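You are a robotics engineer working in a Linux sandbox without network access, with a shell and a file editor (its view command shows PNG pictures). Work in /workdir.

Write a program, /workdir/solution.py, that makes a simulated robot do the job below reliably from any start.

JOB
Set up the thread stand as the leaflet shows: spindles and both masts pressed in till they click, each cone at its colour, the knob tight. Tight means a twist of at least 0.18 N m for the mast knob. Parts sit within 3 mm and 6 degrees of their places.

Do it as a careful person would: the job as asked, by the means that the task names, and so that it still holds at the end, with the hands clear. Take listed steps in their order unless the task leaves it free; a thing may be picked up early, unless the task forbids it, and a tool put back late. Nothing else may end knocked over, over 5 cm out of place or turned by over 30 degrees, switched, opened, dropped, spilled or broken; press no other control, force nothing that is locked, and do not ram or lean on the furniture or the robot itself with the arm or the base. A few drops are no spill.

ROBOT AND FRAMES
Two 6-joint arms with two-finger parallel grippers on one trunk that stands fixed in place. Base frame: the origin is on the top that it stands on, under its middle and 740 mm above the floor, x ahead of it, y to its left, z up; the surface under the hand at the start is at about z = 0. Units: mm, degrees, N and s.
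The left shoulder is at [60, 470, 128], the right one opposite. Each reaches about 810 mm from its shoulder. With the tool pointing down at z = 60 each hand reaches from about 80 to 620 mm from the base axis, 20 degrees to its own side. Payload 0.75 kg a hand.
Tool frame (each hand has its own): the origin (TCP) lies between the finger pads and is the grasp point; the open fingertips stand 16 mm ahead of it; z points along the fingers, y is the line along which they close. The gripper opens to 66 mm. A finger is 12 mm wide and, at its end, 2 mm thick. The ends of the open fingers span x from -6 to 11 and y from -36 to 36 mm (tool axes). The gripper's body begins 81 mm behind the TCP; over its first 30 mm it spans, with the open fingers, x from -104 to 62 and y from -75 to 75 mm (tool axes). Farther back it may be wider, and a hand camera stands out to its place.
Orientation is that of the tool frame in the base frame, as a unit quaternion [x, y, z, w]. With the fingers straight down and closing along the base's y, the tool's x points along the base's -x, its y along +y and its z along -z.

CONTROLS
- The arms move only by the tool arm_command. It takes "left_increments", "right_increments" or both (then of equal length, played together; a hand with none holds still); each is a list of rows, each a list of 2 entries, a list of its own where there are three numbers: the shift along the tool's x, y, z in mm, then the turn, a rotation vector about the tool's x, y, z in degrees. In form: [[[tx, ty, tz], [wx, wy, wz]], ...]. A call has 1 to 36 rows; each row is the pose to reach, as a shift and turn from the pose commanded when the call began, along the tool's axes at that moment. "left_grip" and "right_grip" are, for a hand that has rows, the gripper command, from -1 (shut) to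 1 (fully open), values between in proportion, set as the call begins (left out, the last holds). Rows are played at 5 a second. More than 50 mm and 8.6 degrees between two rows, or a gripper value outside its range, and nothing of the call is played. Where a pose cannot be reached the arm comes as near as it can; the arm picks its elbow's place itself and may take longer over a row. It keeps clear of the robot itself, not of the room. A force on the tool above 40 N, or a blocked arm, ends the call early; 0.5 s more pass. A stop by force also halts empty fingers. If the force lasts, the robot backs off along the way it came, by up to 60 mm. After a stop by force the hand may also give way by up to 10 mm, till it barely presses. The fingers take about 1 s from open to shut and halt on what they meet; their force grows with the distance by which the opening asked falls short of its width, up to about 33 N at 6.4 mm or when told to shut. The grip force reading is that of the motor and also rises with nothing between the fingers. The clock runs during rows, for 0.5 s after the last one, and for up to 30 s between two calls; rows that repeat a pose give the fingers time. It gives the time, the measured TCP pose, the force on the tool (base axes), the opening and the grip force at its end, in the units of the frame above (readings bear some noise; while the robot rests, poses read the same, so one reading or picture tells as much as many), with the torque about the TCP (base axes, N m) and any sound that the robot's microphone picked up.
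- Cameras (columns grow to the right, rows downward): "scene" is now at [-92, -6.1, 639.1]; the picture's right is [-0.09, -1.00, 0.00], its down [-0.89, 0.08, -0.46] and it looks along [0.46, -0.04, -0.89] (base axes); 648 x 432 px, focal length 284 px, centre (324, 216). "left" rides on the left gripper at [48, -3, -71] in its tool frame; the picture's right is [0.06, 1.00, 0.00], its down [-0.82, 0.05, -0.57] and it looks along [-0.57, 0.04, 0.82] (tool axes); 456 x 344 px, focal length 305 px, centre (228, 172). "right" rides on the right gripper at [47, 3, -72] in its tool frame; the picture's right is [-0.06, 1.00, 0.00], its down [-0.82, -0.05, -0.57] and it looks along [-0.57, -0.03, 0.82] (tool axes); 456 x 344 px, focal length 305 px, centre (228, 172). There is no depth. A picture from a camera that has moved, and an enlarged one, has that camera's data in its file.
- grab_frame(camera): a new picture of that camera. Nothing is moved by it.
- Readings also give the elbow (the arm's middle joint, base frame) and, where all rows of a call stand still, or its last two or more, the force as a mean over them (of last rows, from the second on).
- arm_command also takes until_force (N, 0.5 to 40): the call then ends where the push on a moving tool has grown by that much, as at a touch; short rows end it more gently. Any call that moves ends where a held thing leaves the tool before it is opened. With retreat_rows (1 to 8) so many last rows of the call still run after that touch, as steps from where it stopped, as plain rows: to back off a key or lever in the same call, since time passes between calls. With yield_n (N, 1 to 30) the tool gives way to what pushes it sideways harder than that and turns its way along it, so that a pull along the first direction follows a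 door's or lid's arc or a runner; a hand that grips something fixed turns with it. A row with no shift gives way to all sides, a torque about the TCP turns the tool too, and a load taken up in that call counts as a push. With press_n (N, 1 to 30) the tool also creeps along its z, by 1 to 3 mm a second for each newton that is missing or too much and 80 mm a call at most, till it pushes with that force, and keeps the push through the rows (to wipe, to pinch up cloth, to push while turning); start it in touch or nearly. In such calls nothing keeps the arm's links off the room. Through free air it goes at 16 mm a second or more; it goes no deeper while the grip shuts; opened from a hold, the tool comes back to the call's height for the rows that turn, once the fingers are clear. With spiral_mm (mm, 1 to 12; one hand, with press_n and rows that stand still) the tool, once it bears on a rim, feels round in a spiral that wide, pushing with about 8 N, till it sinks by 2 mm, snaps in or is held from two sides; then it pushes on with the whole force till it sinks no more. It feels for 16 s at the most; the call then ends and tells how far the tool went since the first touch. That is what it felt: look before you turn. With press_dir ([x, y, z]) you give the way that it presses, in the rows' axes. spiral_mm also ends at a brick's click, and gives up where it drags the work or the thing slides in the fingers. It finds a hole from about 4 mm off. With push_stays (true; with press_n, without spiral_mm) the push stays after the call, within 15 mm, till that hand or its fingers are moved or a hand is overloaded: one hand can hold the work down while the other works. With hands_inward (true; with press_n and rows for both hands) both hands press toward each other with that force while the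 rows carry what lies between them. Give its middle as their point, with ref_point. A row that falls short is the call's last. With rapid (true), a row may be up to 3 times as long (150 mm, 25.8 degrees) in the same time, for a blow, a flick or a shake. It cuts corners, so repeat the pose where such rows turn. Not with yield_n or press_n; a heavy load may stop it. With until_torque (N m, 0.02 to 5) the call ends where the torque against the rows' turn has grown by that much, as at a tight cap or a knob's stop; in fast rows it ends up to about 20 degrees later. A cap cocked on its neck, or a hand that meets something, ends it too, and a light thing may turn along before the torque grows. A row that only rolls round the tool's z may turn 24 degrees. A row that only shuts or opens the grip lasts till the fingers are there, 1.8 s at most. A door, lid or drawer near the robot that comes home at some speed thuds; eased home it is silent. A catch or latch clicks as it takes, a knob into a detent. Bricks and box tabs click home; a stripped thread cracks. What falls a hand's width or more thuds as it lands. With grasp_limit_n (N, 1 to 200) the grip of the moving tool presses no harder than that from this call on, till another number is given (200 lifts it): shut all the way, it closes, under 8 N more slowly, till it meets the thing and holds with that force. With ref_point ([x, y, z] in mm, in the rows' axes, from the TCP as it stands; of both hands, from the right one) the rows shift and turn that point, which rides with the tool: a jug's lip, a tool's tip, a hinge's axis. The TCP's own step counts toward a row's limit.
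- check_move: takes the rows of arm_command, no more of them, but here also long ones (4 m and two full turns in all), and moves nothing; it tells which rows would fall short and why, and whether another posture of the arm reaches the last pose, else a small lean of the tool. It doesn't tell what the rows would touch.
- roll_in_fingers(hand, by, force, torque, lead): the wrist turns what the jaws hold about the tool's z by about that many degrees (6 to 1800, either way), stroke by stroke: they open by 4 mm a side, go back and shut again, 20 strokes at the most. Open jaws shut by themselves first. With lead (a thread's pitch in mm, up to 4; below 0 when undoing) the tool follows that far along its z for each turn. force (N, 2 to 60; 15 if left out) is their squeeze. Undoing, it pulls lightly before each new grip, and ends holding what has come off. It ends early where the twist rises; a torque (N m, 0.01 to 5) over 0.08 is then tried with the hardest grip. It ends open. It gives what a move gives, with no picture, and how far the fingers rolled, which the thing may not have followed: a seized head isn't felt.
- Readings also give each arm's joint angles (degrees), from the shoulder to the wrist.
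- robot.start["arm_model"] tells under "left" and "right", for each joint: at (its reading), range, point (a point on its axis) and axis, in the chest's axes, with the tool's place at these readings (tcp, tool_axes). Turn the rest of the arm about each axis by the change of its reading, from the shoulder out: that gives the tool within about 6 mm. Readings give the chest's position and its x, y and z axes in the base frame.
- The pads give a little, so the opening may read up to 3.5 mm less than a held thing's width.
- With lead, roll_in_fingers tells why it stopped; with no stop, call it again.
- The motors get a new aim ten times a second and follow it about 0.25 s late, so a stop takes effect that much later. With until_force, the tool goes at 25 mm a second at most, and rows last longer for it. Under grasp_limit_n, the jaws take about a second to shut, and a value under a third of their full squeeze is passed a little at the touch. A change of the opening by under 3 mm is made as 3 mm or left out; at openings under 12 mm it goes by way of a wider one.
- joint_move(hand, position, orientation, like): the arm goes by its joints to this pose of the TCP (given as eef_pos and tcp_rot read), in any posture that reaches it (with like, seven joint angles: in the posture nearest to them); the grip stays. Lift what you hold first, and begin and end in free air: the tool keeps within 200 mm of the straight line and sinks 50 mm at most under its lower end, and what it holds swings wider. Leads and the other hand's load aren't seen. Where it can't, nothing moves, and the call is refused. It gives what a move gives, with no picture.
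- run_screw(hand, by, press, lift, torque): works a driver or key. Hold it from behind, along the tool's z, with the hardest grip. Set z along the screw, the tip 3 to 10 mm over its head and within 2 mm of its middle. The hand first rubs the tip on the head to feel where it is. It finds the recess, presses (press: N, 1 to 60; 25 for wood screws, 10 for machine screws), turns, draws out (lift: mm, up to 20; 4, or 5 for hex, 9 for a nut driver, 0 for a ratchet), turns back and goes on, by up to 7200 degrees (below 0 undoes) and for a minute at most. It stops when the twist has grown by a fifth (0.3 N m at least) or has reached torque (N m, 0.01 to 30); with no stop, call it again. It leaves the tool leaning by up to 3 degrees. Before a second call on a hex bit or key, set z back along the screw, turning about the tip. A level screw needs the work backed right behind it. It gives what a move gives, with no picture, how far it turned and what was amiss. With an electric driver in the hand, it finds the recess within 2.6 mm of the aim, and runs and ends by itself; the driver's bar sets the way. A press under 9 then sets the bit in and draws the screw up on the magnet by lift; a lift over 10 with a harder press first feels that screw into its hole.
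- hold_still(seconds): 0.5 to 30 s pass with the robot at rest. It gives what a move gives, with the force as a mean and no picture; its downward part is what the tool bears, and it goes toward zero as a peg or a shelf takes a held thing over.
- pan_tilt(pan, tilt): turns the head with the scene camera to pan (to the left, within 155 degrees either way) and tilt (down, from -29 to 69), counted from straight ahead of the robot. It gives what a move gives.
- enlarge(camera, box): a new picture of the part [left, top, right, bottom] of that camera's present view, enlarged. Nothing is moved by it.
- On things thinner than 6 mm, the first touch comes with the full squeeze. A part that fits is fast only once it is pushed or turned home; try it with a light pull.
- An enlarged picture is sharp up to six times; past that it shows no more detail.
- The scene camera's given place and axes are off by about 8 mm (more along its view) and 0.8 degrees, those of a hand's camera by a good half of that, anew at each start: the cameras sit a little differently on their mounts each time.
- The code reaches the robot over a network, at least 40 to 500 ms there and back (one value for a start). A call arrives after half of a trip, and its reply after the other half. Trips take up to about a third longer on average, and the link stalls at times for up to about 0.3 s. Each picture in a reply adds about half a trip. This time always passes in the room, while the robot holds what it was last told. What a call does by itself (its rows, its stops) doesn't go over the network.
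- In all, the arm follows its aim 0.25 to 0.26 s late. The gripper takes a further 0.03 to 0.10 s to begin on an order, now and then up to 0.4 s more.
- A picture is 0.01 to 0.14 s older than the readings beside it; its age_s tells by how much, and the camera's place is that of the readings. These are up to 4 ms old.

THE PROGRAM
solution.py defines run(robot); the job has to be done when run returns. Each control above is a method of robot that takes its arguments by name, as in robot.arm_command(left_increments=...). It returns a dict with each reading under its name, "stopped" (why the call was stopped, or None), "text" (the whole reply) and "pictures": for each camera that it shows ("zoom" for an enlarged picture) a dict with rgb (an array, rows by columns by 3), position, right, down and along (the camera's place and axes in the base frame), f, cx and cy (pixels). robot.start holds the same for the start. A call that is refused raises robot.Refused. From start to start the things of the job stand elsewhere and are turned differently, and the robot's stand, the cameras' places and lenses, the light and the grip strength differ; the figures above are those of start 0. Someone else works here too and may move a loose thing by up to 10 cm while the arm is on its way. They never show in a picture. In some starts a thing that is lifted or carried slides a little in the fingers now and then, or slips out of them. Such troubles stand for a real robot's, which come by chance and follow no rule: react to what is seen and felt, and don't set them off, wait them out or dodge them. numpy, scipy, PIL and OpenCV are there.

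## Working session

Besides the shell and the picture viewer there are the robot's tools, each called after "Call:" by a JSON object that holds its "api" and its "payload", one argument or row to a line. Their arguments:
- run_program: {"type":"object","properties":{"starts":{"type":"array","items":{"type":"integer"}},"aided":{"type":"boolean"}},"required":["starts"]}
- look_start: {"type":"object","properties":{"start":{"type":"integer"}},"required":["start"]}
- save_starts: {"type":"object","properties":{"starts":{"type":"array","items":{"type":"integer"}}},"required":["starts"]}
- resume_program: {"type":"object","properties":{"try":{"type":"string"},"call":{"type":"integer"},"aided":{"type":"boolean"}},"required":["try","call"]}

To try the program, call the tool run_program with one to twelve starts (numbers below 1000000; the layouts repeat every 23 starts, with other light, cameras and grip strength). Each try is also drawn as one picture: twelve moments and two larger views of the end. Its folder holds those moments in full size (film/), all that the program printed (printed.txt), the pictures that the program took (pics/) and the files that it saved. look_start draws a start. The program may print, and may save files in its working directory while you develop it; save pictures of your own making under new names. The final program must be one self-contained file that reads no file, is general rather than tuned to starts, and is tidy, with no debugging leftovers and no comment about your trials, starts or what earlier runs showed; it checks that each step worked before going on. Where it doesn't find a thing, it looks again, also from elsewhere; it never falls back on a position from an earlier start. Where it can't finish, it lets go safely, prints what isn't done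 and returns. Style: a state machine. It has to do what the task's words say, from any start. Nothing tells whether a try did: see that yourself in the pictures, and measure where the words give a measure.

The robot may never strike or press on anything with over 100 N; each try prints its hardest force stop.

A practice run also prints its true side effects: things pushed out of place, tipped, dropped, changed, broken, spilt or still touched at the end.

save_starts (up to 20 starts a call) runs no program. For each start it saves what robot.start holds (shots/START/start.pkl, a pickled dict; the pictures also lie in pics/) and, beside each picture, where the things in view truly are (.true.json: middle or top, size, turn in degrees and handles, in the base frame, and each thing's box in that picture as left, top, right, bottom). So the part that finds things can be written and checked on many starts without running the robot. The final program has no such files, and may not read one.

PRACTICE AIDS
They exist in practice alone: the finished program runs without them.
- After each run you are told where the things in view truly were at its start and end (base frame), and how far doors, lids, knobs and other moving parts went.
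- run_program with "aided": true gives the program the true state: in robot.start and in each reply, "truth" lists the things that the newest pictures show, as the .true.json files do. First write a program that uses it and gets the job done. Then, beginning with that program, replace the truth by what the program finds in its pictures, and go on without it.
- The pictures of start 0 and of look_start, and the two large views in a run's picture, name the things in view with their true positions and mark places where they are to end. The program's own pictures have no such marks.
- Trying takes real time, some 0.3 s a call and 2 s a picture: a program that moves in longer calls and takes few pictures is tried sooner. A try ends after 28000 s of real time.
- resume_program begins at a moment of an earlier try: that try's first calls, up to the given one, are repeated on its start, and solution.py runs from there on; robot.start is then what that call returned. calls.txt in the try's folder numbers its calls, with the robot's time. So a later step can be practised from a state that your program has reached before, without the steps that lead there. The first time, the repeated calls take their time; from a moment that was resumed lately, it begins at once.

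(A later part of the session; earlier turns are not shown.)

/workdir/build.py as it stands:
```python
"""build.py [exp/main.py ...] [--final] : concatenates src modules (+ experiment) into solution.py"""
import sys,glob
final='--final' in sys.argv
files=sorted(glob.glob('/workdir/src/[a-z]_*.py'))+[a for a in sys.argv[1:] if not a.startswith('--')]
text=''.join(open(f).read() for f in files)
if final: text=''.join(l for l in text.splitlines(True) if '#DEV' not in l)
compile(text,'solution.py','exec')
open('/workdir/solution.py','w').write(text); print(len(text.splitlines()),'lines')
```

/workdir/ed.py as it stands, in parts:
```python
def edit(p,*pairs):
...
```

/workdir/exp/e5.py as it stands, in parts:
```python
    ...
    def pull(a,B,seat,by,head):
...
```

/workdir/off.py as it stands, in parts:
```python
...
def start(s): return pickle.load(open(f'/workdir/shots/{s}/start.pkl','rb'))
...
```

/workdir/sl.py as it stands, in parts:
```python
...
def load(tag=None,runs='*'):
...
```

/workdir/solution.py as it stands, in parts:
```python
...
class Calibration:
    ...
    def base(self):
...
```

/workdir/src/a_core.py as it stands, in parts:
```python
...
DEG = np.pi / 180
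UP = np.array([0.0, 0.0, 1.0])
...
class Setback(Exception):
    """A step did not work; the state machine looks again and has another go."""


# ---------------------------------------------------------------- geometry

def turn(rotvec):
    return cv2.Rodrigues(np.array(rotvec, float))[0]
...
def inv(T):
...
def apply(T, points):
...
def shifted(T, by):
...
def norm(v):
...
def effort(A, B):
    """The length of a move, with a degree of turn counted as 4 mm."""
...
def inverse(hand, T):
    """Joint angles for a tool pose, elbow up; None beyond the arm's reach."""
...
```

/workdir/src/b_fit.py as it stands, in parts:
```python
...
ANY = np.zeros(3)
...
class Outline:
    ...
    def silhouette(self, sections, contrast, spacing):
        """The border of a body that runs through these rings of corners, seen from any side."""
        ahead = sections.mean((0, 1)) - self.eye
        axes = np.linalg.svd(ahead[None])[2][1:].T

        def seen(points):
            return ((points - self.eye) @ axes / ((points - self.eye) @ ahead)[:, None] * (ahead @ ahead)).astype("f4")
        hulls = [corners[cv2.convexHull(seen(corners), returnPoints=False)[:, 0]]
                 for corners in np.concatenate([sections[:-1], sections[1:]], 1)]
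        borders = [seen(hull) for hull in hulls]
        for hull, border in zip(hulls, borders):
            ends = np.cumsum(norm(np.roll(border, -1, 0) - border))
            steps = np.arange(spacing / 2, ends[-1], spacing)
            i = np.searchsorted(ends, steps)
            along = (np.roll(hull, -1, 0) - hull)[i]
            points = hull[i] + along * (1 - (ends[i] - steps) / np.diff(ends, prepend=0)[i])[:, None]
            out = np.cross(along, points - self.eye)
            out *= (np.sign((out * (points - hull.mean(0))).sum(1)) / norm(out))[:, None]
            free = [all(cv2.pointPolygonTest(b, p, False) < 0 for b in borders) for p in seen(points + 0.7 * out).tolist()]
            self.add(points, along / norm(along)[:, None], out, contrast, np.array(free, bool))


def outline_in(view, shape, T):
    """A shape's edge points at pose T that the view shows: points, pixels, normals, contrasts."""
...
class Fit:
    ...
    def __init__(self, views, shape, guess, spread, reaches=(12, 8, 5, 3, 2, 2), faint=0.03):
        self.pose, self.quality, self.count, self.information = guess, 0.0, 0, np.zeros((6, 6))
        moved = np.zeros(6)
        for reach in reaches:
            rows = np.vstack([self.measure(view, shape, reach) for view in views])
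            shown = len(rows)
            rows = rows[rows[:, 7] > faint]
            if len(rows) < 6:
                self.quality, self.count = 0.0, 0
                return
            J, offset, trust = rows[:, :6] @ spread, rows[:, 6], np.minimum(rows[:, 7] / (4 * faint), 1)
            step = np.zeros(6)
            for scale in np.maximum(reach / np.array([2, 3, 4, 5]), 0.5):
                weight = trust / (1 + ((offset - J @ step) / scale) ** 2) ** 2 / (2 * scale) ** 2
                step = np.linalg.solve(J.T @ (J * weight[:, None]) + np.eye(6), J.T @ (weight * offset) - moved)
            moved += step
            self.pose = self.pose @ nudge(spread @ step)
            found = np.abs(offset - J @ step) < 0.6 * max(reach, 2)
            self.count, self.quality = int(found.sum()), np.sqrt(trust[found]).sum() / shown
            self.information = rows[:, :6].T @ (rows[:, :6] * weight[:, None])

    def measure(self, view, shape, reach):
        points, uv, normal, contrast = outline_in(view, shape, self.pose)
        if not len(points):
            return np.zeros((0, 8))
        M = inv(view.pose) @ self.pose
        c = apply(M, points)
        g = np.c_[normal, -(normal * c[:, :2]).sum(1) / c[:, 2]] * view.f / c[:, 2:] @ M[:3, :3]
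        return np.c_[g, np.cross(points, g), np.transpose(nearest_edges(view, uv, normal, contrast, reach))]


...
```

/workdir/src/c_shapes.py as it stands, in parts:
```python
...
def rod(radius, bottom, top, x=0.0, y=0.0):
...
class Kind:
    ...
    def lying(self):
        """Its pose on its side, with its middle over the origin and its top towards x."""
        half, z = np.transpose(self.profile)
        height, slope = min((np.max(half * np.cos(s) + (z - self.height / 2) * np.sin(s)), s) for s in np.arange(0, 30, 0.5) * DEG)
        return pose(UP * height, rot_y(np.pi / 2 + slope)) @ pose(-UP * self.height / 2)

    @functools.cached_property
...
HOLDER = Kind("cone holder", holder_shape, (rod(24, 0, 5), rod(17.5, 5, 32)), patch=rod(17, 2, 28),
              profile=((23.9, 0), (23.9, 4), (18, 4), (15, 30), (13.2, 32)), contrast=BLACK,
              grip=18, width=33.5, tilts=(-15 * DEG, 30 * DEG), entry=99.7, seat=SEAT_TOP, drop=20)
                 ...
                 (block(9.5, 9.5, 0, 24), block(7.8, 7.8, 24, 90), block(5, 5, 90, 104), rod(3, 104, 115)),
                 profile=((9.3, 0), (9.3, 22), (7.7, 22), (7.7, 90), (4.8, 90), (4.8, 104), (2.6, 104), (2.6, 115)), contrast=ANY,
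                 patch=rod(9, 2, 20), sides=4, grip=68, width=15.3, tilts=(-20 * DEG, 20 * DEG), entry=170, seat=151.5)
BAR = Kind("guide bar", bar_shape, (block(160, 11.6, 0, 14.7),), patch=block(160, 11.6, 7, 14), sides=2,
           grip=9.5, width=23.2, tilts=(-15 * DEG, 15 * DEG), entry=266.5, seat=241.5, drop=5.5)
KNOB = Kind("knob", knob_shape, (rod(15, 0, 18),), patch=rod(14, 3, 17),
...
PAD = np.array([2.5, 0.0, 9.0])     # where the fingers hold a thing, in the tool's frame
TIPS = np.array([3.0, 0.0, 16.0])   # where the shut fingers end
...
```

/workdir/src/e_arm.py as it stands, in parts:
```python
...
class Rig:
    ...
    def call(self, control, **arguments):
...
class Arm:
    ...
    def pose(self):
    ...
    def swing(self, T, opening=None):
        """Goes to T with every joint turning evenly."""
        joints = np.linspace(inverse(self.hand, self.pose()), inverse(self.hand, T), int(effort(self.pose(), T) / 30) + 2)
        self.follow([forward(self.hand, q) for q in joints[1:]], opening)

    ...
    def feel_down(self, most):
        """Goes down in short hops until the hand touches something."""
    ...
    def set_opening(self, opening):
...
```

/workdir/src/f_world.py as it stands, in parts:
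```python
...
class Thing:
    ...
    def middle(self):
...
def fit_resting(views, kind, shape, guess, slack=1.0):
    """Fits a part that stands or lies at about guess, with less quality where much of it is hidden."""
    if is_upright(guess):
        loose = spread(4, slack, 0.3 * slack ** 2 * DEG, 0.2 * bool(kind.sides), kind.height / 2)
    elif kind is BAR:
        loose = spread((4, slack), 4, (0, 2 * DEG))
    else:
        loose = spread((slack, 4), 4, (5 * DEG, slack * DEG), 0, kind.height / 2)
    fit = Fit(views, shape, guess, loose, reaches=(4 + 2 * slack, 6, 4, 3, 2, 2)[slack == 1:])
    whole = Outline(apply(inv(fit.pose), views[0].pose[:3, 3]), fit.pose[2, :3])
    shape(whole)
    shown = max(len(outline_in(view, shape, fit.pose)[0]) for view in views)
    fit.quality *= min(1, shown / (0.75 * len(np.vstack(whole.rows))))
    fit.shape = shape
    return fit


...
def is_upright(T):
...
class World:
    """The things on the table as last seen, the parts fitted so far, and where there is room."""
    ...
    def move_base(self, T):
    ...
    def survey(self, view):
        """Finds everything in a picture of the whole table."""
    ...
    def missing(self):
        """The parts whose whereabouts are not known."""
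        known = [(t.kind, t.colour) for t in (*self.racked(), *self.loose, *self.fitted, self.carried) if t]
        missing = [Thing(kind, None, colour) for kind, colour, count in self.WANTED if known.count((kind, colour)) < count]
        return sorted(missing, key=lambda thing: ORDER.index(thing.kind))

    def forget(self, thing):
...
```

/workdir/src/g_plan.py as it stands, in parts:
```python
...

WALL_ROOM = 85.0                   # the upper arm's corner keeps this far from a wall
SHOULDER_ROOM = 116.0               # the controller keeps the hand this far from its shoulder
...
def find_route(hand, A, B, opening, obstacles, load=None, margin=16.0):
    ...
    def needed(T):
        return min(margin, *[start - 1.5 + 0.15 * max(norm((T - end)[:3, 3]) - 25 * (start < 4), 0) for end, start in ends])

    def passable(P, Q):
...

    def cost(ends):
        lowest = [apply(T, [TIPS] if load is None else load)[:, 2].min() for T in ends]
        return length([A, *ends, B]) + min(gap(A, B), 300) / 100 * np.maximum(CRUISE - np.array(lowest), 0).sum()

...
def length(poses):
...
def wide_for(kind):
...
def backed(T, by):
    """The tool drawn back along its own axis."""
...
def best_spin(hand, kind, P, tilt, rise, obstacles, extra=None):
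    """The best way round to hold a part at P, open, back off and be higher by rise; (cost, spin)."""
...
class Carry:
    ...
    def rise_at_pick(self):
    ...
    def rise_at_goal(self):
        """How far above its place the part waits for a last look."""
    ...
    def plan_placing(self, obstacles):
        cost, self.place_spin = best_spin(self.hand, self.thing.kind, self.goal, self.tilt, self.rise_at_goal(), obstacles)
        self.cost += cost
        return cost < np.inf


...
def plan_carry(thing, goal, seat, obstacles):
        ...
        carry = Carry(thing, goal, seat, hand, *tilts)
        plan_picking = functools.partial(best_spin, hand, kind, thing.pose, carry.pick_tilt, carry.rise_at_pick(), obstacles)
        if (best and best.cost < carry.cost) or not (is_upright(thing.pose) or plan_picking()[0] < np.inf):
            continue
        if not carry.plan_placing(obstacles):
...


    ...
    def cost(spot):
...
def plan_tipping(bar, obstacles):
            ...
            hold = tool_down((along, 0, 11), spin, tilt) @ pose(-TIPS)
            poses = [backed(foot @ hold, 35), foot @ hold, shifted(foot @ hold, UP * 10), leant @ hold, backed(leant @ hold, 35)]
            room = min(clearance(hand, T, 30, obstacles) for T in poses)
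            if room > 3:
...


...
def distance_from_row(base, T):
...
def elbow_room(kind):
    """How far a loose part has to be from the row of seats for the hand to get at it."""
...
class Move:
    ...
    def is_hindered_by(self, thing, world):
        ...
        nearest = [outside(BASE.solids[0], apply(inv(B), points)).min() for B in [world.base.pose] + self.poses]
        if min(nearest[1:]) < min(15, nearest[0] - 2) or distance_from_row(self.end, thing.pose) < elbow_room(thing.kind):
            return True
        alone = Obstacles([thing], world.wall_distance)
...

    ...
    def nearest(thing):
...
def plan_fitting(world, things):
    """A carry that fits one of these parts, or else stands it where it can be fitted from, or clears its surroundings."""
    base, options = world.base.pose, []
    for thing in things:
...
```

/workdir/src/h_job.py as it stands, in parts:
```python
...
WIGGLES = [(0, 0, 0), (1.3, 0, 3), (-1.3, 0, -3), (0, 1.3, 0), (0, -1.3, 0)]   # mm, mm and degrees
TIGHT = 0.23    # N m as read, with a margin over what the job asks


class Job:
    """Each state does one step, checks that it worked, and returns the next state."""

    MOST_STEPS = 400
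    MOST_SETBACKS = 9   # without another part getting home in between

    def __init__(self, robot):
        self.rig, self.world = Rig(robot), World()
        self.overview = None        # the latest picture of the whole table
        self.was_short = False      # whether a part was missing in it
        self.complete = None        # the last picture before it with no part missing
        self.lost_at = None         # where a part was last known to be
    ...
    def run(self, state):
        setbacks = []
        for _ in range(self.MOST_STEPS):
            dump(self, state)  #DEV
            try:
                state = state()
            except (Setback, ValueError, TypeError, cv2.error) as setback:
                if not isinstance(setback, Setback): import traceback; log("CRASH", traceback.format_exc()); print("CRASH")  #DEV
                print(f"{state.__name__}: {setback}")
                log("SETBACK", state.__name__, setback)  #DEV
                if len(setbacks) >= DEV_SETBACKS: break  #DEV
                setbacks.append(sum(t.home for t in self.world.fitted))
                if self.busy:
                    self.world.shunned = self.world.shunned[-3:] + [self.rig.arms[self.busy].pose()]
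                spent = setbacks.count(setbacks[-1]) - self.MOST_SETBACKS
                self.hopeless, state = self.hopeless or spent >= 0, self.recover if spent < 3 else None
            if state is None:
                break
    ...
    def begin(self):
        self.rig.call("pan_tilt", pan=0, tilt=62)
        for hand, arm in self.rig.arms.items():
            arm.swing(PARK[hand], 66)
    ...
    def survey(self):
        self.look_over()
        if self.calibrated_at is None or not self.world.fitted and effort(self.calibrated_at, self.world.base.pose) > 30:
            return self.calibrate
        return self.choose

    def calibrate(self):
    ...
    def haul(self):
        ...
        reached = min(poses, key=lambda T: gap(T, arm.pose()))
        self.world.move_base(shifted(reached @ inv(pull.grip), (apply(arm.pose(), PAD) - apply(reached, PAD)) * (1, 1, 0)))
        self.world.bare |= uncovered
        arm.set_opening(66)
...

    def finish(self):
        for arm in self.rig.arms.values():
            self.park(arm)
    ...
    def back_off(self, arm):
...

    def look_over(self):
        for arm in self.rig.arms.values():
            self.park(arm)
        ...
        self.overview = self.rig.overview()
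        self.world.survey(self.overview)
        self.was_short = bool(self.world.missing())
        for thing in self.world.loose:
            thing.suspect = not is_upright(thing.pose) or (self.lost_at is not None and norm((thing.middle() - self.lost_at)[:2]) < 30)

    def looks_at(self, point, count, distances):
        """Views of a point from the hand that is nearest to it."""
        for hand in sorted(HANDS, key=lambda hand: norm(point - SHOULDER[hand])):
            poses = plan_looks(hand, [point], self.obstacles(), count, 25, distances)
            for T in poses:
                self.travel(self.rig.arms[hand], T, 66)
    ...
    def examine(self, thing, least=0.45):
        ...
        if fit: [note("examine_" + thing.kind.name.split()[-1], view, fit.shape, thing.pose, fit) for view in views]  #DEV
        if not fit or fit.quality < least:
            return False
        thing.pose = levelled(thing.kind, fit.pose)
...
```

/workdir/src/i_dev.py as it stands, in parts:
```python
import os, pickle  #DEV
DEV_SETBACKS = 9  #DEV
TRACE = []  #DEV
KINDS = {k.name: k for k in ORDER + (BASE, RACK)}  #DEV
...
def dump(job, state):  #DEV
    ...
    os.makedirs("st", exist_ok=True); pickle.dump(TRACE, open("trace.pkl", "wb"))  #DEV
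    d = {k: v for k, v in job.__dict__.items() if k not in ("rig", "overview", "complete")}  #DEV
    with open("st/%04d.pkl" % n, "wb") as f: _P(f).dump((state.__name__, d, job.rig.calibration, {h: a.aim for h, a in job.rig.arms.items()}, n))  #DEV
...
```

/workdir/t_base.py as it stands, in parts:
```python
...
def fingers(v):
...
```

```bash
cd /workdir; cat ed.py; cat > e1.py <<'E'
from ed import edit
edit('a_core.py',
'''    """A step did not work; the state machine looks again and has another go."""
''','''    """A step did not work; the state machine looks again and has another go."""


# A picture or a pose that the geometry cannot cope with counts as a setback too.
SETBACKS = (Setback, ValueError, TypeError, LookupError, cv2.error)
''')
edit('b_fit.py',
'''            free = [all(cv2.pointPolygonTest(b, p, False) < 0 for b in borders) for p in seen(points + 0.7 * out).tolist()]
''','''            free = [all(cv2.pointPolygonTest(border, p, False) < 0 for border in borders)
                    for p in seen(points + 0.7 * out).tolist()]
''',
'''        self.pose, self.quality, self.count, self.information = guess, 0.0, 0, np.zeros((6, 6))
''','''        self.shape, self.pose = shape, guess
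        self.quality, self.count, self.information = 0.0, 0, np.zeros((6, 6))
''')
edit('c_shapes.py',
'''        height, slope = min((np.max(half * np.cos(s) + (z - self.height / 2) * np.sin(s)), s) for s in np.arange(0, 30, 0.5) * DEG)
''','''        height, slope = min((np.max(half * np.cos(s) + (z - self.height / 2) * np.sin(s)), s)
                            for s in np.arange(0, 30, 0.5) * DEG)
''',
'''                 profile=((9.3, 0), (9.3, 22), (7.7, 22), (7.7, 90), (4.8, 90), (4.8, 104), (2.6, 104), (2.6, 115)), contrast=ANY,
                 patch=rod(9, 2, 20), sides=4, grip=68, width=15.3, tilts=(-20 * DEG, 20 * DEG), entry=170, seat=151.5)
''','''                 profile=((9.3, 0), (9.3, 22), (7.7, 22), (7.7, 90), (4.8, 90), (4.8, 104), (2.6, 104), (2.6, 115)),
                 contrast=ANY, patch=rod(9, 2, 20), sides=4,
                 grip=68, width=15.3, tilts=(-20 * DEG, 20 * DEG), entry=170, seat=151.5)
''')
edit('e_arm.py',
'''        joints = np.linspace(inverse(self.hand, self.pose()), inverse(self.hand, T), int(effort(self.pose(), T) / 30) + 2)
''','''        count = int(effort(self.pose(), T) / 30) + 2
        joints = np.linspace(inverse(self.hand, self.pose()), inverse(self.hand, T), count)
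''')
edit('f_world.py',
'''    fit.shape = shape
''','',
'''        missing = [Thing(kind, None, colour) for kind, colour, count in self.WANTED if known.count((kind, colour)) < count]
''','''        missing = [Thing(kind, None, colour) for kind, colour, count in self.WANTED
                   if known.count((kind, colour)) < count]
''')
edit('g_plan.py',
'''WALL_ROOM = 85.0                   #''','''WALL_ROOM = 85.0                    #''',
'''        return min(margin, *[start - 1.5 + 0.15 * max(norm((T - end)[:3, 3]) - 25 * (start < 4), 0) for end, start in ends])
''','''        return min(margin, *[room - 1.5 + 0.15 * max(norm((T - end)[:3, 3]) - 25 * (room < 4), 0)
                             for end, room in ends])
''',
'''    def cost(ends):
        lowest = [apply(T, [TIPS] if load is None else load)[:, 2].min() for T in ends]
        return length([A, *ends, B]) +''','''    def cost(vias):
        lowest = [apply(T, [TIPS] if load is None else load)[:, 2].min() for T in vias]
        return length([A, *vias, B]) +''',
'''        cost, self.place_spin = best_spin(self.hand, self.thing.kind, self.goal, self.tilt, self.rise_at_goal(), obstacles)
''','''        cost, self.place_spin = best_spin(self.hand, self.thing.kind, self.goal, self.tilt,
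                                          self.rise_at_goal(), obstacles)
''',
'''        plan_picking = functools.partial(best_spin, hand, kind, thing.pose, carry.pick_tilt, carry.rise_at_pick(), obstacles)
''','''        plan_picking = functools.partial(best_spin, hand, kind, thing.pose, carry.pick_tilt,
                                         carry.rise_at_pick(), obstacles)
''',
'''            poses = [backed(foot @ hold, 35), foot @ hold, shifted(foot @ hold, UP * 10), leant @ hold, backed(leant @ hold, 35)]
''','''            first, last = foot @ hold, leant @ hold
            poses = [backed(first, 35), first, shifted(first, UP * 10), last, backed(last, 35)]
''',
'''        if min(nearest[1:]) < min(15, nearest[0] - 2) or distance_from_row(self.end, thing.pose) < elbow_room(thing.kind):
''','''        if (min(nearest[1:]) < min(15, nearest[0] - 2)
                or distance_from_row(self.end, thing.pose) < elbow_room(thing.kind)):
''',
'''    """A carry that fits one of these parts, or else stands it where it can be fitted from, or clears its surroundings."""
''','''    """A carry that fits one of these parts, or else stands it where it can be fitted from, or clears round it."""
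''')
edit('h_job.py',
'''TIGHT = 0.23    # N m as read, with a margin over what the job asks
''','''HEAD_POSES = [(0, 62), (10, 58), (-10, 58)]                                     # pan and tilt, in degrees
TIGHT = 0.23                                                                    # N m, a margin over what the job asks
''',
'''    """Each state does one step, checks that it worked, and returns the next state."""
''','''    """Each state does one step, checks that it worked, and returns the next state.

    begin -> survey -> calibrate -> choose, which leads to one of these, and they back to it:
        make_room <-> haul                  slide the base within reach
        pick -> place, replan, inspect      carry a part to its place, or out of the way
        press, tighten                      make it fast
        hunt, review, tip_over              deal with a part that has moved or fallen
    A setback leads to recover -> survey, too many of them to give_up or let_go. The last state is finish.
    """
''',
'''        self.overview = None        # the latest picture of the whole table
''','''        self.head_poses = itertools.cycle(HEAD_POSES)
        self.overview = None        # the latest picture of the whole table
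''',
'''        setbacks = []
        for _ in range(self.MOST_STEPS):
            dump(self, state)  #DEV
            try:
                state = state()
            except (Setback, ValueError, TypeError, cv2.error) as setback:
''','''        setbacks, ways_out = [], iter([self.recover, self.recover, self.let_go])
        for step in itertools.count():
            if step == self.MOST_STEPS:
                self.hopeless, state = True, self.recover
            dump(self, state)  #DEV
            try:
                state = state()
            except SETBACKS as setback:
''',
'''                if len(setbacks) >= DEV_SETBACKS: break  #DEV
''','',
'''                spent = setbacks.count(setbacks[-1]) - self.MOST_SETBACKS
                self.hopeless, state = self.hopeless or spent >= 0, self.recover if spent < 3 else None
''','''                self.hopeless |= setbacks.count(setbacks[-1]) >= self.MOST_SETBACKS
                state = next(ways_out, None) if self.hopeless else self.recover
''',
'''        self.rig.call("pan_tilt", pan=0, tilt=62)
''','''        self.turn_head()
''',
'''        if self.calibrated_at is None or not self.world.fitted and effort(self.calibrated_at, self.world.base.pose) > 30:
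            return self.calibrate
        return self.choose
''','''        if self.calibrated_at is None:
            return self.calibrate
        has_moved = effort(self.calibrated_at, self.world.base.pose) > 30
        return self.calibrate if has_moved and not self.world.fitted else self.choose
''',
'''        self.world.move_base(shifted(reached @ inv(pull.grip), (apply(arm.pose(), PAD) - apply(reached, PAD)) * (1, 1, 0)))
''','''        astray = (apply(arm.pose(), PAD) - apply(reached, PAD)) * (1, 1, 0)
        self.world.move_base(shifted(reached @ inv(pull.grip), astray))
''',
'''    def finish(self):
''','''    def let_go(self):
        """The last resort: lowers the part in hand onto whatever is below it and opens the fingers."""
        if self.held is not None:
            arm = self.rig.arms[self.carry.hand]
            arm.feel_down(apply(arm.pose() @ self.held, self.carry.thing.kind.skin)[:, 2].min())
            arm.set_opening(wide_for(self.carry.thing.kind))
            self.held = None
            self.back_off(arm)
        return self.finish

    def finish(self):
''',
'''    def look_over(self):
        for arm''','''    def turn_head(self):
        pan, tilt = next(self.head_poses)
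        self.rig.call("pan_tilt", pan=pan, tilt=tilt)
        self.overview = self.complete = None

    def look_over(self):
        """Surveys the table with the hands out of the way; if that fails, the head turns for the next go."""
        for arm''',
'''        self.world.survey(self.overview)
        self.was_short = bool(self.world.missing())
        for thing in self.world.loose:
            thing.suspect = not is_upright(thing.pose) or (self.lost_at is not None and norm((thing.middle() - self.lost_at)[:2]) < 30)
''','''        try:
            self.world.survey(self.overview)
        except Setback:
            self.turn_head()
            raise
        self.was_short = bool(self.world.missing())
        for thing in self.world.loose:
            where_lost = self.lost_at is not None and norm((thing.middle() - self.lost_at)[:2]) < 30
            thing.suspect = where_lost or not is_upright(thing.pose)
''',
'''        if not fit or fit.quality < least:
''','''        if not fit or fit.quality < least or fit.count < 25:
''')
edit('i_dev.py','''DEV_SETBACKS = 9  #DEV
''','','''("rig", "overview", "complete")''','''("rig", "overview", "complete", "head_poses")''')
E
python3 e1.py; python3 build.py --final; python3 unused.py; awk 'length>120{print FNR": "$0}' solution.py; python3 build.py; cat exp/d2.py
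```

```text
def edit(p,*pairs):
    p='/workdir/src/'+p; s=open(p).read()
    for a,b in zip(pairs[::2],pairs[1::2]):
        assert s.count(a)==1,(p,a,s.count(a))
        s=s.replace(a,b)
    open(p,'w').write(s)
2644 lines
def __str__ 1124
undefined set()
2715 lines


DEV_SETBACKS = 14
def _inject(robot):
    seed = int(abs(robot.start["right_eef_pos"][0] * 10 + robot.start["left_eef_pos"][1] * 1000))
    random = np.random.default_rng(seed)
    todo = [[SPINDLE, CONE, EXTENSION], [HOLDER, MAST, KNOB]][random.integers(2)]
    skip = {k: int(random.integers(len(seats_for(k)))) for k in todo}
    log("WILL DROP", [(k.name, n) for k, n in skip.items()])
    plain = Job.travel
    def travel(self, arm, T, opening=None, parking=False, margin=16.0):
        if self.held is None or arm.hand != self.carry.hand or self.carry.thing.kind not in skip:
            return plain(self, arm, T, opening, parking, margin)
        kind = self.carry.thing.kind
        skip[kind] -= 1
        if skip[kind] >= 0:
            return plain(self, arm, T, opening, parking, margin)
        del skip[kind]
        self.park(next(other for other in self.rig.arms.values() if other is not arm))
        load = apply(self.held, kind.skin); self.busy = arm.hand
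        route = find_route(arm.hand, arm.pose(), T, arm.opening(), self.obstacles(), load, margin)
        poses = [S for A, B in zip((arm.pose(), *route), route) for S in straight(A, B, 28)]
        far = [i for i, S in enumerate(poses) if gap(S, poses[0]) > 30 and gap(S, T) > 70] or [len(poses) // 2]
        i = far[random.integers(len(far))]
        arm.follow(poses[:i + 1])
        S = poses[i]
        for _ in range(20):
            R = S @ pose(R=turn(np.r_[rot_z(random.uniform(0, 6.28))[:2, 0], 0] * 28 * DEG))
            if joint_margin(inverse(arm.hand, R)) > 3 * DEG and clearance(arm.hand, R, 66, self.obstacles(), load) > 10:
                arm.glide(R); break
        arm.set_opening(wide_for(kind))
        log("DROPPED", self.carry.thing, "at", arm.pose()[:3, 3])
        arm.glide(S); arm.set_opening(0)
        raise Setback("injected drop")
    Job.travel = travel


def run(robot):
    if resume(robot): return
    _inject(robot)
    job = Job(robot)
    job.run(job.begin)
```

```bash
cd /workdir; cat > e1.py <<'E'
from ed import edit
edit('b_fit.py','self.measure(view, shape, reach)','self.measure(view, reach)',
'''    def measure(self, view, shape, reach):
        points, uv, normal, contrast = outline_in(view, shape, self.pose)
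''','''    def measure(self, view, reach):
        points, uv, normal, contrast = outline_in(view, self.shape, self.pose)
''')
E
python3 e1.py; cat > exp/f1.py <<'E'


def run(robot):
    sig = [norm(np.array(pickle.load(open("/workdir/shots/%d/start.pkl" % i, "rb"))["left_eef_pos"]) - robot.start["left_eef_pos"]) for i in (1, 2, 3, 4)]
    mode = int(np.argmin(sig)); print("mode", mode)
    if mode < 2:
        left = [mode + 1]; plain = World.find_rack
        def find_rack(self, view):
            if left[0]:
                left[0] -= 1
                raise Setback("the rack was not found (injected)")
            plain(self, view)
        World.find_rack = find_rack
    else:
        plain = Job.place
        def place(self):
            if self.carry.thing.kind is HOLDER and (mode == 3 or not self.hopeless):
                raise Setback("injected")
            return plain(self)
        Job.place = place
    job = Job(robot)
    job.run(job.begin)
E
python3 build.py exp/f1.py
```

```text
2737 lines
```

Call:
{"api": "run_program", "payload": {
  "starts": [1,2,3,4]
}}

```text
start 1: the program ran to its end; ended at 1051 s after 585 calls; force stops 0; side effects: none; picture: runs/054_start1/film.png
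truly, at the start (base frame, mm): thread stand base middle [430.0, 27.0, 20.0], turned -5.0 degrees; cone holder middle [549.0, -408.0, 16.0], turned 143.0 degrees; overlock cone middle [242.0, 154.0, 48.0], turned 76.0 degrees; cone holder middle [180.0, -302.0, 16.0], turned 70.0 degrees; overlock cone middle [118.0, 193.0, 48.0], turned 169.0 degrees; cone holder middle [323.0, -495.0, 16.0], turned 118.0 degrees; overlock cone middle [389.0, 362.0, 48.0], turned -151.0 degrees; cone holder middle [506.0, -292.0, 16.0], turned 53.0 degrees; overlock cone middle [239.0, 420.0, 48.0], turned 155.0 degrees; thread guide bar middle [293.0, -71.0, 7.0], turned 178.0 degrees; spindle middle [389.0, -192.0, 59.0], turned -89.0 degrees; spindle middle [390.0, -230.0, 59.0], turned -89.0 degrees; spindle middle [390.0, -268.0, 59.0], turned -89.0 degrees; spindle middle [391.0, -306.0, 59.0], turned -89.0 degrees; lower mast middle [392.0, -346.0, 83.0], turned -89.0 degrees; mast extension middle [311.0, -284.0, 58.0], turned -72.0 degrees
truly, at the end (base frame, mm): thread stand base middle [231.0, -92.0, 20.0], turned 19.0 degrees; overlock cone middle [94.0, -134.0, 75.0], turned 20.0 degrees; cone holder middle [367.0, -43.0, 39.0], turned 105.0 degrees; overlock cone middle [173.0, -107.0, 75.0], turned -141.0 degrees; cone holder middle [173.0, -108.0, 39.0], turned -163.0 degrees; overlock cone middle [287.0, -71.0, 75.0], turned 168.0 degrees; overlock cone middle [367.0, -43.0, 75.0], turned -156.0 degrees; thread guide bar middle [230.0, -89.0, 248.0], turned -161.0 degrees; lower mast middle [230.0, -89.0, 90.0], turned -71.0 degrees; mast extension middle [230.0, -89.0, 209.0], turned -71.0 degrees; mast knob middle [230.0, -89.0, 264.0], turned -58.0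 degrees; spindle block middle [388.0, -272.0, 13.0], turned -88.0 degrees; leaflet middle [606.0, 346.0, 133.0], turned -99.0 degrees
mode 0
survey: the rack was not found (injected)
pick: the cone holder is not where it was
The thread stand is set up.

start 2: the program ran to its end; ended at 1197 s after 585 calls; force stops 0; side effects: none; picture: runs/054_start2/film.png
truly, at the start (base frame, mm): thread stand base middle [343.0, 31.0, 20.0], turned -91.0 degrees; cone holder middle [392.0, -355.0, 16.0], turned -105.0 degrees; overlock cone middle [385.0, 315.0, 48.0], turned -83.0 degrees; cone holder middle [458.0, -460.0, 16.0], turned 153.0 degrees; overlock cone middle [291.0, 288.0, 48.0], turned -74.0 degrees; cone holder middle [484.0, 6.0, 16.0], turned -91.0 degrees; overlock cone middle [387.0, 406.0, 48.0], turned 93.0 degrees; cone holder middle [240.0, -169.0, 16.0], turned 98.0 degrees; overlock cone middle [297.0, 488.0, 48.0], turned 175.0 degrees; thread guide bar middle [170.0, 85.0, 7.0], turned -59.0 degrees; spindle middle [480.0, -203.0, 59.0], turned -78.0 degrees; spindle middle [488.0, -240.0, 59.0], turned -78.0 degrees; spindle middle [495.0, -277.0, 59.0], turned -78.0 degrees; spindle middle [503.0, -314.0, 59.0], turned -78.0 degrees; lower mast middle [511.0, -353.0, 83.0], turned -78.0 degrees; mast extension middle [309.0, -390.0, 58.0], turned -106.0 degrees
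truly, at the end (base frame, mm): thread stand base middle [328.0, -124.0, 20.0], turned -80.0 degrees; cone holder middle [342.0, -183.0, 39.0], turned -140.0 degrees; overlock cone middle [308.0, 20.0, 75.0], turned -118.0 degrees; cone holder middle [357.0, -266.0, 39.0], turned -168.0 degrees; overlock cone middle [321.0, -65.0, 75.0], turned -94.0 degrees; overlock cone middle [342.0, -184.0, 75.0], turned 89.0 degrees; cone holder middle [307.0, 19.0, 39.0], turned 93.0 degrees; overlock cone middle [356.0, -265.0, 75.0], turned 66.0 degrees; thread guide bar middle [331.0, -123.0, 248.0], turned -80.0 degrees; lower mast middle [331.0, -123.0, 90.0], turned -80.0 degrees; mast extension middle [331.0, -123.0, 209.0], turned -80.0 degrees; mast knob middle [331.0, -123.0, 264.0], turned -100.0 degrees; leaflet middle [591.0, 269.0, 133.0], turned -96.0 degrees; spindle block middle [495.0, -279.0, 13.0], turned -79.0 degrees
mode 1
survey: the rack was not found (injected)
survey: the rack was not found (injected)
place: the right arm was stopped: stopped in row 20 (right hand): the held thing left the tool; the commanded pose is now the measured one
The thread stand is set up.

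start 3: the program ran to its end; ended at 580 s after 324 calls; force stops 0; side effects: none; picture: runs/054_start3/film.png
truly, at the start (base frame, mm): thread stand base middle [294.0, -5.0, 20.0], turned -90.0 degrees; cone holder middle [502.0, -167.0, 16.0], turned -117.0 degrees; overlock cone middle [341.0, 274.0, 48.0], turned -106.0 degrees; cone holder middle [11.0, -195.0, 16.0], turned 80.0 degrees; overlock cone middle [98.0, 224.0, 48.0], turned 128.0 degrees; cone holder middle [262.0, -267.0, 16.0], turned 111.0 degrees; overlock cone middle [302.0, 418.0, 48.0], turned -13.0 degrees; cone holder middle [274.0, -519.0, 16.0], turned -41.0 degrees; overlock cone middle [65.0, 329.0, 48.0], turned -64.0 degrees; thread guide bar middle [107.0, 0.0, 7.0], turned 97.0 degrees; spindle middle [361.0, -294.0, 59.0], turned -70.0 degrees; spindle middle [374.0, -329.0, 59.0], turned -70.0 degrees; spindle middle [387.0, -365.0, 59.0], turned -70.0 degrees; spindle middle [400.0, -401.0, 59.0], turned -70.0 degrees; lower mast middle [414.0, -438.0, 83.0], turned -70.0 degrees; mast extension middle [303.0, -424.0, 58.0], turned -121.0 degrees
truly, at the end (base frame, mm): thread stand base middle [235.0, -87.0, 20.0], turned -70.0 degrees; cone holder middle [502.0, -167.0, 16.0], turned -117.0 degrees; overlock cone middle [341.0, 274.0, 48.0], turned -106.0 degrees; cone holder middle [78.0, -227.0, 16.0], turned -174.0 degrees; overlock cone middle [98.0, 224.0, 48.0], turned 128.0 degrees; cone holder middle [277.0, -358.0, 16.0], turned 109.0 degrees; overlock cone middle [302.0, 418.0, 48.0], turned -13.0 degrees; cone holder middle [274.0, -519.0, 16.0], turned -41.0 degrees; overlock cone middle [65.0, 329.0, 48.0], turned -64.0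 degrees; thread guide bar middle [107.0, 0.0, 7.0], turned 97.0 degrees; spindle middle [188.0, 50.0, 56.0], turned -28.0 degrees; spindle middle [217.0, -30.0, 56.0], turned -40.0 degrees; spindle middle [259.0, -143.0, 56.0], turned -24.0 degrees; spindle middle [288.0, -222.0, 56.0], turned -54.0 degrees; lower mast middle [411.0, -439.0, 83.0], turned -68.0 degrees; mast extension middle [303.0, -424.0, 58.0], turned -121.0 degrees
mode 2
place: injected
survey: the right arm was stopped: stopped in row 15 (right hand): the held thing left the tool; the commanded pose is now the measured one
pick: the right arm was stopped: stopped in row 9 (right hand): the held thing left the tool; the commanded pose is now the measured one
pick: the cone holder is not where it was
place: injected
place: injected
place: injected
place: injected
place: injected
place: injected
place: injected
place: injected
Not done: 4 x cone holder, 4 x cone, 1 x lower mast, 1 x mast extension, 1 x guide bar, 1 x knob

start 4: the program ran to its end; ended at 330 s after 238 calls; force stops 0; side effects: none; picture: runs/054_start4/film.png
truly, at the start (base frame, mm): thread stand base middle [367.0, 70.0, 20.0], turned 93.0 degrees; cone holder middle [82.0, -250.0, 16.0], turned -122.0 degrees; overlock cone middle [318.0, 311.0, 48.0], turned -11.0 degrees; cone holder middle [138.0, -54.0, 16.0], turned -88.0 degrees; overlock cone middle [171.0, 254.0, 48.0], turned 131.0 degrees; cone holder middle [488.0, -454.0, 16.0], turned 68.0 degrees; overlock cone middle [356.0, 428.0, 48.0], turned 18.0 degrees; cone holder middle [541.0, -251.0, 16.0], turned 62.0 degrees; overlock cone middle [203.0, 371.0, 48.0], turned 53.0 degrees; thread guide bar middle [237.0, -10.0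, 7.0], turned -89.0 degrees; spindle middle [306.0, -164.0, 59.0], turned -59.0 degrees; spindle middle [326.0, -197.0, 59.0], turned -59.0 degrees; spindle middle [346.0, -229.0, 59.0], turned -59.0 degrees; spindle middle [365.0, -262.0, 59.0], turned -59.0 degrees; lower mast middle [386.0, -296.0, 83.0], turned -59.0 degrees; mast extension middle [243.0, -232.0, 58.0], turned -53.0 degrees
truly, at the end (base frame, mm): thread stand base middle [367.0, 70.0, 20.0], turned 93.0 degrees; cone holder middle [82.0, -250.0, 16.0], turned -122.0 degrees; overlock cone middle [97.0, 81.0, 48.0], turned -56.0 degrees; cone holder middle [272.0, 480.0, 16.0], turned 69.0 degrees; overlock cone middle [171.0, 254.0, 48.0], turned 131.0 degrees; cone holder middle [488.0, -454.0, 16.0], turned 68.0 degrees; overlock cone middle [356.0, 428.0, 48.0], turned 18.0 degrees; cone holder middle [541.0, -251.0, 16.0], turned 62.0 degrees; overlock cone middle [203.0, 371.0, 48.0], turned 53.0 degrees; thread guide bar middle [315.0, -351.0, 7.0], turned 166.0 degrees; spindle middle [306.0, -164.0, 59.0], turned -59.0 degrees; spindle middle [326.0, -197.0, 59.0], turned -59.0 degrees; spindle middle [346.0, -229.0, 59.0], turned -59.0 degrees; spindle middle [365.0, -262.0, 59.0], turned -59.0 degrees; lower mast middle [386.0, -296.0, 83.0], turned -59.0 degrees; mast extension middle [243.0, -232.0, 58.0], turned -53.0 degrees
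mode 3
place: injected
place: injected
place: injected
place: injected
place: injected
place: injected
place: injected
place: injected
place: injected
give_up: injected
give_up: injected
Not done: 4 x spindle, 4 x cone holder, 4 x cone, 1 x lower mast, 1 x mast extension, 1 x guide bar, 1 x knob
```

```bash
cd /workdir; python3 build.py; ls runs/053_start153 runs/053_start153/film; ls runs/053_start153/pics | tail -5; cat runs/053_start153/printed.txt; cat t_fin.py | head -40
```

```text
2715 lines
runs/053_start153:
calls.txt
dbg
film
film.png
log.txt
pics
printed.txt
solution.py
st
trace.pkl

runs/053_start153/film:
00_0s.png
01_41s.png
02_90s.png
03_132s.png
04_192s.png
05_272s.png
06_336s.png
07_471s.png
08_653s.png
09_808s.png
10_943s.png
11_1066s.png
547_right.png
559_right.json
559_right.png
561_right.json
561_right.png
haul: the right arm was stopped: stopped in row 4 (right hand): the held thing left the tool; the commanded pose is now the measured one
The thread stand is set up.
from t_cal import *
M={}
for (s,h),L in D.items():
    sg=np.r_[[3]*6,[.5]*3,[4]*3,1,1,.5]
    f=lambda x:np.r_[(model(h,L,x,lambda d,e:0)/[.15,.15,.15,.5,.5,.5]).ravel(),x/sg]
    x=least_squares(f,np.zeros(15),loss='soft_l1').x
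    M[s,h]=(turn(np.radians(x[6:9]))@L[0]['Rm'],L[0]['pm']+x[9:12])
    print(s,h,L[0]['pm'],M[s,h][1])
Rm,pm=M[0,'right']
def ray(f,u,v):
    p=loadpic(f);d=Rm@[(u-p['cx'])/p['f'],(v-p['cy'])/p['f'],1];return d
for f,u,v,y in (('005_zoom',66,174,-33),('005_zoom',77,210,-33),('005_zoom',371,156,33),('005_zoom',367,192,33)):
    d=ray(f'runs/007_start0/pics/{f}.png',u,v);print(pm+d*(16-pm[2])/d[2])
P=dict(ax=6,ay=2,az=16,bx=-6,by=0,bz=16,cx=6,cy=0,dx=14,dy=25,ex=-12,ey=3)
def fing(eye,w,P=P):
    g=type('g',(),P);e=Edges()
    for s in(-1,1):
        m=np.array([1,s,1]);o=np.array([0,s*w/2,0])
        A,B,C,Dd,E=(np.array(a)*m+o for a in([g.ax,g.ay,g.az],[g.bx,g.by,g.bz],[g.cx,g.cy,g.az],[g.dx,g.dy,-20],[g.ex,g.ey,-20]))
        e.line(A,Dd,[1,0,1],DARK,20,tag=1);e.line(C,B,[0,-s,0],DARK,8,vis=w>20,tag=2);e.line(B,E,[0,-s,0],DARK,20,vis=w>20,tag=3)
    return e.done()
tiles=[]
for f in('005_zoom','008_right'):
    v=View(loadpic(f'runs/007_start0/pics/{f}.png'));tiles.append(draw(v,fing(0,66 if '5' in f else 0),Rm.T,-Rm.T@pm))
pickle.dump(M,open('mounts.pkl','wb'))
# edges as lines in the picture
rows=[]
for (s,h),(Rm,pm) in M.items():
    fs=sorted(glob.glob(f'runs/006_start{s}/pics/*_{h}.png'))
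    im=np.max([cv2.imread(f) for f in fs],0)[...,::-1].copy();p=loadpic(fs[0]);p['rgb']=im;v=View(p)
    rows.append((v,Rm,pm,66))
rows.append((View(loadpic('runs/007_start0/pics/008_right.png')),*M[0,'right'],0))
rows.append((View(loadpic('runs/005_start0/pics/027_right.png')),*M[0,'right'],28.2))
keys=list(P)
for reach in(30,24,16,12,8,6,4,4):
    J=[];r=[]
    for v,Rm,pm,w in rows:
        R,t=Rm.T,-Rm.T@pm;e=fing(0,w);uv,n,ok=normals(v,e,R,t);off,st=search(v,uv,n,e.w,reach);ok&=st>.1
        J.append(np.stack([((v.px(fing(0,w,{**P,k:P[k]+.01}).P@R.T+t)-uv)*n).sum(1)/.01 for k in keys],1)[ok]);r.append(off[ok])
    rr=r;J=np.vstack(J);r=np.concatenate(r);w=1/(1+(r/(reach/2))**2)
```

```bash
cd /workdir; ls shots/1 shots/1/pics; python3 -c "
import json,glob
f=sorted(glob.glob('shots/1/pics/*scene*.true.json'))[0]
d=json.load(open(f)); print(json.dumps(d)[:1500])"; cat exp/d1.py | head -60
```

```text
shots/1:
pics
start.pkl

shots/1/pics:
000_left.json
000_left.png
000_left.true.json
000_right.json
000_right.png
000_right.true.json
000_scene.json
000_scene.png
000_scene.true.json
{"time_s": 0.0, "things": [{"name": "thread stand base", "centre": [430.0, 27.0, 20.0], "size": [370.0, 97.0, 39.0], "yaw": -5.0, "tilt": 0, "foot_top_z": [0.0, 39.0], "box": [288, 127, 331, 232]}, {"name": "cone holder", "centre": [549.0, -408.0, 16.0], "size": [48.0, 48.0, 32.0], "yaw": 143.0, "tilt": 0, "foot_top_z": [0.0, 32.0], "box": [441, 130, 458, 146]}, {"name": "overlock cone", "centre": [242.0, 154.0, 48.0], "size": [58.0, 58.0, 95.0], "yaw": 76.0, "tilt": 0, "foot_top_z": [0.0, 95.0], "box": [247, 212, 274, 243]}, {"name": "cone holder", "centre": [180.0, -302.0, 16.0], "size": [48.0, 48.0, 32.0], "yaw": 70.0, "tilt": 0, "foot_top_z": [0.0, 32.0], "box": [435, 240, 456, 260]},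 {"name": "overlock cone", "centre": [118.0, 193.0, 48.0], "size": [58.0, 58.0, 95.0], "yaw": 169.0, "tilt": 0, "foot_top_z": [0.0, 95.0], "box": [223, 262, 254, 294]}, {"name": "cone holder", "centre": [323.0, -495.0, 16.0], "size": [48.0, 48.0, 32.0], "yaw": 118.0, "tilt": 0, "foot_top_z": [0.0, 32.0], "box": [492, 190, 513, 208]}, {"name": "overlock cone", "centre": [389.0, 362.0, 48.0], "size": [58.0, 58.0, 95.0], "yaw": -151.0, "tilt": 0, "foot_top_z": [0.0, 95.0], "box": [172, 165, 202, 197]}, {"name": "cone holder", "centre": [506.0, -292.0, 16.0], "size": [48.0, 48.0, 32.0], "yaw": 53.0, "tilt": 0, "foot_top_z": [0.0, 32.0], "box": [407, 141, 423, 158]}, {"name": "overlock cone", "centre": [239.0, 420.0, 48.0], "size": [58.0, 58.0, 95.0], "yaw": 155.0, "tilt": 0, "foot_top_z": [0.0, 9


def run(robot):
    job = Job(robot); w = job.world; rig = job.rig
    job.begin(); job.survey(); job.calibrate()
    random = np.random.default_rng(int(abs(w.base.pose[0, 3]) * 100))
    used = np.zeros(GRID.shape[:2], bool)
    things = sorted(w.loose, key=lambda t: -t.kind.height) + w.racked()[::-1]
    for thing in things:
        if thing.kind is BAR: continue
        try:
            spots = [(T, s) for T, s in spots_for(w, thing, used) if s > 25 and min(norm(T[:2, 3] - SHOULDER[h][:2]) for h in HANDS) < 480 and min(norm(T[:2, 3] - SHOULDER[h][:2]) for h in HANDS) > 260]
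            spots.sort(key=lambda s: gap(s[0], thing.pose) - 3 * min(s[1], 70))
            carry = None
            for T, _ in spots[:60:4]:
                carry = plan_carry(thing, T, None, w.obstacles(thing))
                if carry: break
            if not carry: log("no carry", thing); continue
            job.carry = carry
            job.pick()
            arm = rig.arms[carry.hand]
            height = random.uniform(90, 150)
            G = shifted(carry.goal @ flat(0, 0, carry.place_spin) @ inv(job.held), UP * height)
            way = rot_z(random.uniform(0, 6.28))[:, 0]
            job.travel(arm, shifted(G, -way * 60))
            arm.follow([shifted(G, way * s) for s in (-35, -10, 15, 35)], wide_for(thing.kind))
            log("DROPPED", thing, carry.goal[:2, 3], "from", height, "way", way, "tilt", carry.tilt / DEG)
            used |= footprint(carry.goal, [rod(30, 0, 10)], 20)
            job.held = None; w.carried = None
            if thing.kind is CONE: w.put(thing); thing.pose = carry.goal
        except Setback as e:
            log("SETBACK", thing, e); job.held = None; w.carried = None
            try: job.recover()
            except Setback as e: log("again", e)
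    for arm in rig.arms.values(): job.park(arm)
    view = rig.overview()
    truth = rig.call("grab_frame", camera="scene").get("truth")
    views = [(view.camera, view.rgb, view.f, view.centre, view.pose)]
    log(truth)
    things = truth["things"] if isinstance(truth, dict) else truth
    state = dict(overview=views[0], truth=things, bare=w.bare, wall=w.wall_distance, base=w.base.pose, rack=w.rack.pose, looks=[])
    pickle.dump(state, open("drops.pkl", "wb"))
    for t in things:
        if not t.get("tilt") or t["tilt"] < 15: continue
        c = np.array(t["centre"])
        for tilt, back in ((0, 110), (45, 75)):
            options = []
            for hand, heading in itertools.product(HANDS, HEADINGS):
                for sign in (1, -1):
                    T = backed(tool_down(c, heading, sign * tilt * DEG), back)
                    if joint_margin(inverse(hand, T)) > 4 * DEG and apply(T, hand_points(66))[:, 2].min() > 35:
                        options.append((strain(hand, T) + (np.sin(heading - t["yaw"] * DEG) ** 2 * 5 if tilt else 0), hand, T))
            for _, hand, T in sorted(options, key=lambda o: o[0])[:8]:
                if clearance(hand, T, 66, w.obstacles()) > 25:
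                    try:
                        job.travel(rig.arms[hand], T, 66)
                        v = rig.arms[hand].look()
                        state["looks"].append((t["name"], c, tilt, v.camera, v.rgb, v.f, v.centre, v.pose, v.cover, rig.arms[hand].pose()))
                    except Setback as e:
                        log("SETBACK look", e)
```

```bash
cd /workdir; cat > t_off.py <<'E'
import numpy as np
D=[((268,-79),-168,[(411,-49),(326,-68),(209,-91),(126,-110)]),
((187,-45),-127,[(274,72),(221,2),(152,-94),(100,-160)]),
((226,-77),-118,[(295,51),(256,-24),(199,-132),(159,-207)]),
((282,-125),-95,[(294,20),(289,-64),(277,-186),(272,-270)]),
((241,-94),-164,[(381,-55),(299,-79),(184,-112),(100,-133)]),
((236,-84),18,[(97,-129),(180,-103),(293,-67),(375,-42)]),
((229,-57),-84,[(214,85),(223,2),(236,-119),(245,-203)]),
((301,-148),-95,[(315,-3),(308,-89),(296,-209),(289,-292)]),
((289,-121),-109,[(336,18),(308,-64),(268,-179),(243,-257)]),
((279,-79),-101,[(306,64),(292,-21),(270,-139),(252,-220)]),
((232,-90),18,[(95,-135),(175,-109),(289,-71),(370,-45)]),
((331,-125),-80,[(304,17),(321,-67),(342,-184),(358,-267)]),
((323,-105),-71,[(277,32),(303,-49),(343,-164),(369,-242)]),
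((361,-144),-78,[(331,-3),(347,-85),(373,-202),(391,-286)]),
((230,-89),19,[(94,-134),(173,-107),(287,-71),(367,-43)]),
((331,-123),-80,[(308,20),(321,-65),(342,-184),(356,-265)])]
A=[]
for c,y,P in D:
    best=None
    for yy in np.arange(y-.5,y+.51,.05):
        u=np.array([np.cos(np.radians(yy)),np.sin(np.radians(yy))]); L=(np.array(P)-c)@np.c_[u,[-u[1],u[0]]]
        L=L[np.argsort(L[:,0])]-np.c_[[-145,-60,60,145],[0]*4]
        if best is None or (L**2).sum()<(best**2).sum(): best=L
    print(np.hypot(*best.T).round(1), best.round(1).tolist()); A+=list(np.hypot(*best.T))
print(np.percentile(A,[10,50,90,100]))
E
python3 t_off.py
```

```text
[1.1 1.6 0.5 1. ] [[-1.1, 0.3], [1.0, 1.2], [0.2, -0.5], [0.3, 0.9]]
[0.8 2.2 1.2 1.3] [[-0.8, -0.2], [2.0, -0.8], [0.2, 1.2], [-0.8, -1.0]]
[1.4 2.  2.2 1.8] [[-0.4, 1.3], [-0.9, 1.8], [1.2, 1.8], [1.2, 1.4]]
[0.7 2.5 1.2 1.6] [[-0.5, 0.5], [-1.4, 2.1], [1.2, -0.1], [0.3, 1.5]]
[0.3 1.2 2.  1.3] [[-0.3, 0.1], [0.1, 1.1], [-0.3, 2.0], [1.3, -0.4]]
[1.6 1.6 1.1 1.8] [[-1.1, -1.1], [0.9, -1.3], [-0.5, -0.9], [0.2, -1.7]]
[2.2 0.8 2.4 1.9] [[2.2, 0.3], [0.7, 0.4], [2.4, 0.3], [1.9, 0.3]]
[1.  1.7 1.3 1.2] [[-0.7, 0.8], [0.6, 1.6], [1.2, 0.5], [-0.5, 1.1]]
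[1.7 0.3 2.1 1.4] [[-1.7, -0.2], [-0.1, -0.3], [1.7, -1.2], [-1.4, 0.2]]
[0.5 2.  2.4 1.5] [[-0.5, -0.1], [0.6, 2.0], [0.6, 2.3], [-1.4, -0.2]]
[0.8 0.3 0.3 0.3] [[0.8, -0.1], [-0.1, -0.3], [0.1, 0.3], [0.2, -0.2]]
[0.8 1.4 0.1 0.8] [[0.5, -0.7], [1.1, 0.7], [0.0, 0.1], [-0.5, 0.7]]
[0.5 1.2 2.3 0.5] [[0.5, 0.2], [0.5, -1.0], [2.3, 0.1], [-0.5, -0.2]]
[0.8 1.5 0.9 0.3] [[0.8, 0.1], [-0.6, -1.4], [-0.8, -0.4], [0.1, -0.3]]
[1.8 1.  1.  0.5] [[1.7, 0.5], [0.2, 1.0], [-0.2, -1.0], [-0.5, 0.2]]
[1.3 1.2 2.1 1.2] [[0.2, 1.3], [1.1, -0.1], [2.0, 0.6], [-0.8, 0.8]]
[0.39114838 1.22575206 2.13807105 2.53627505]
```

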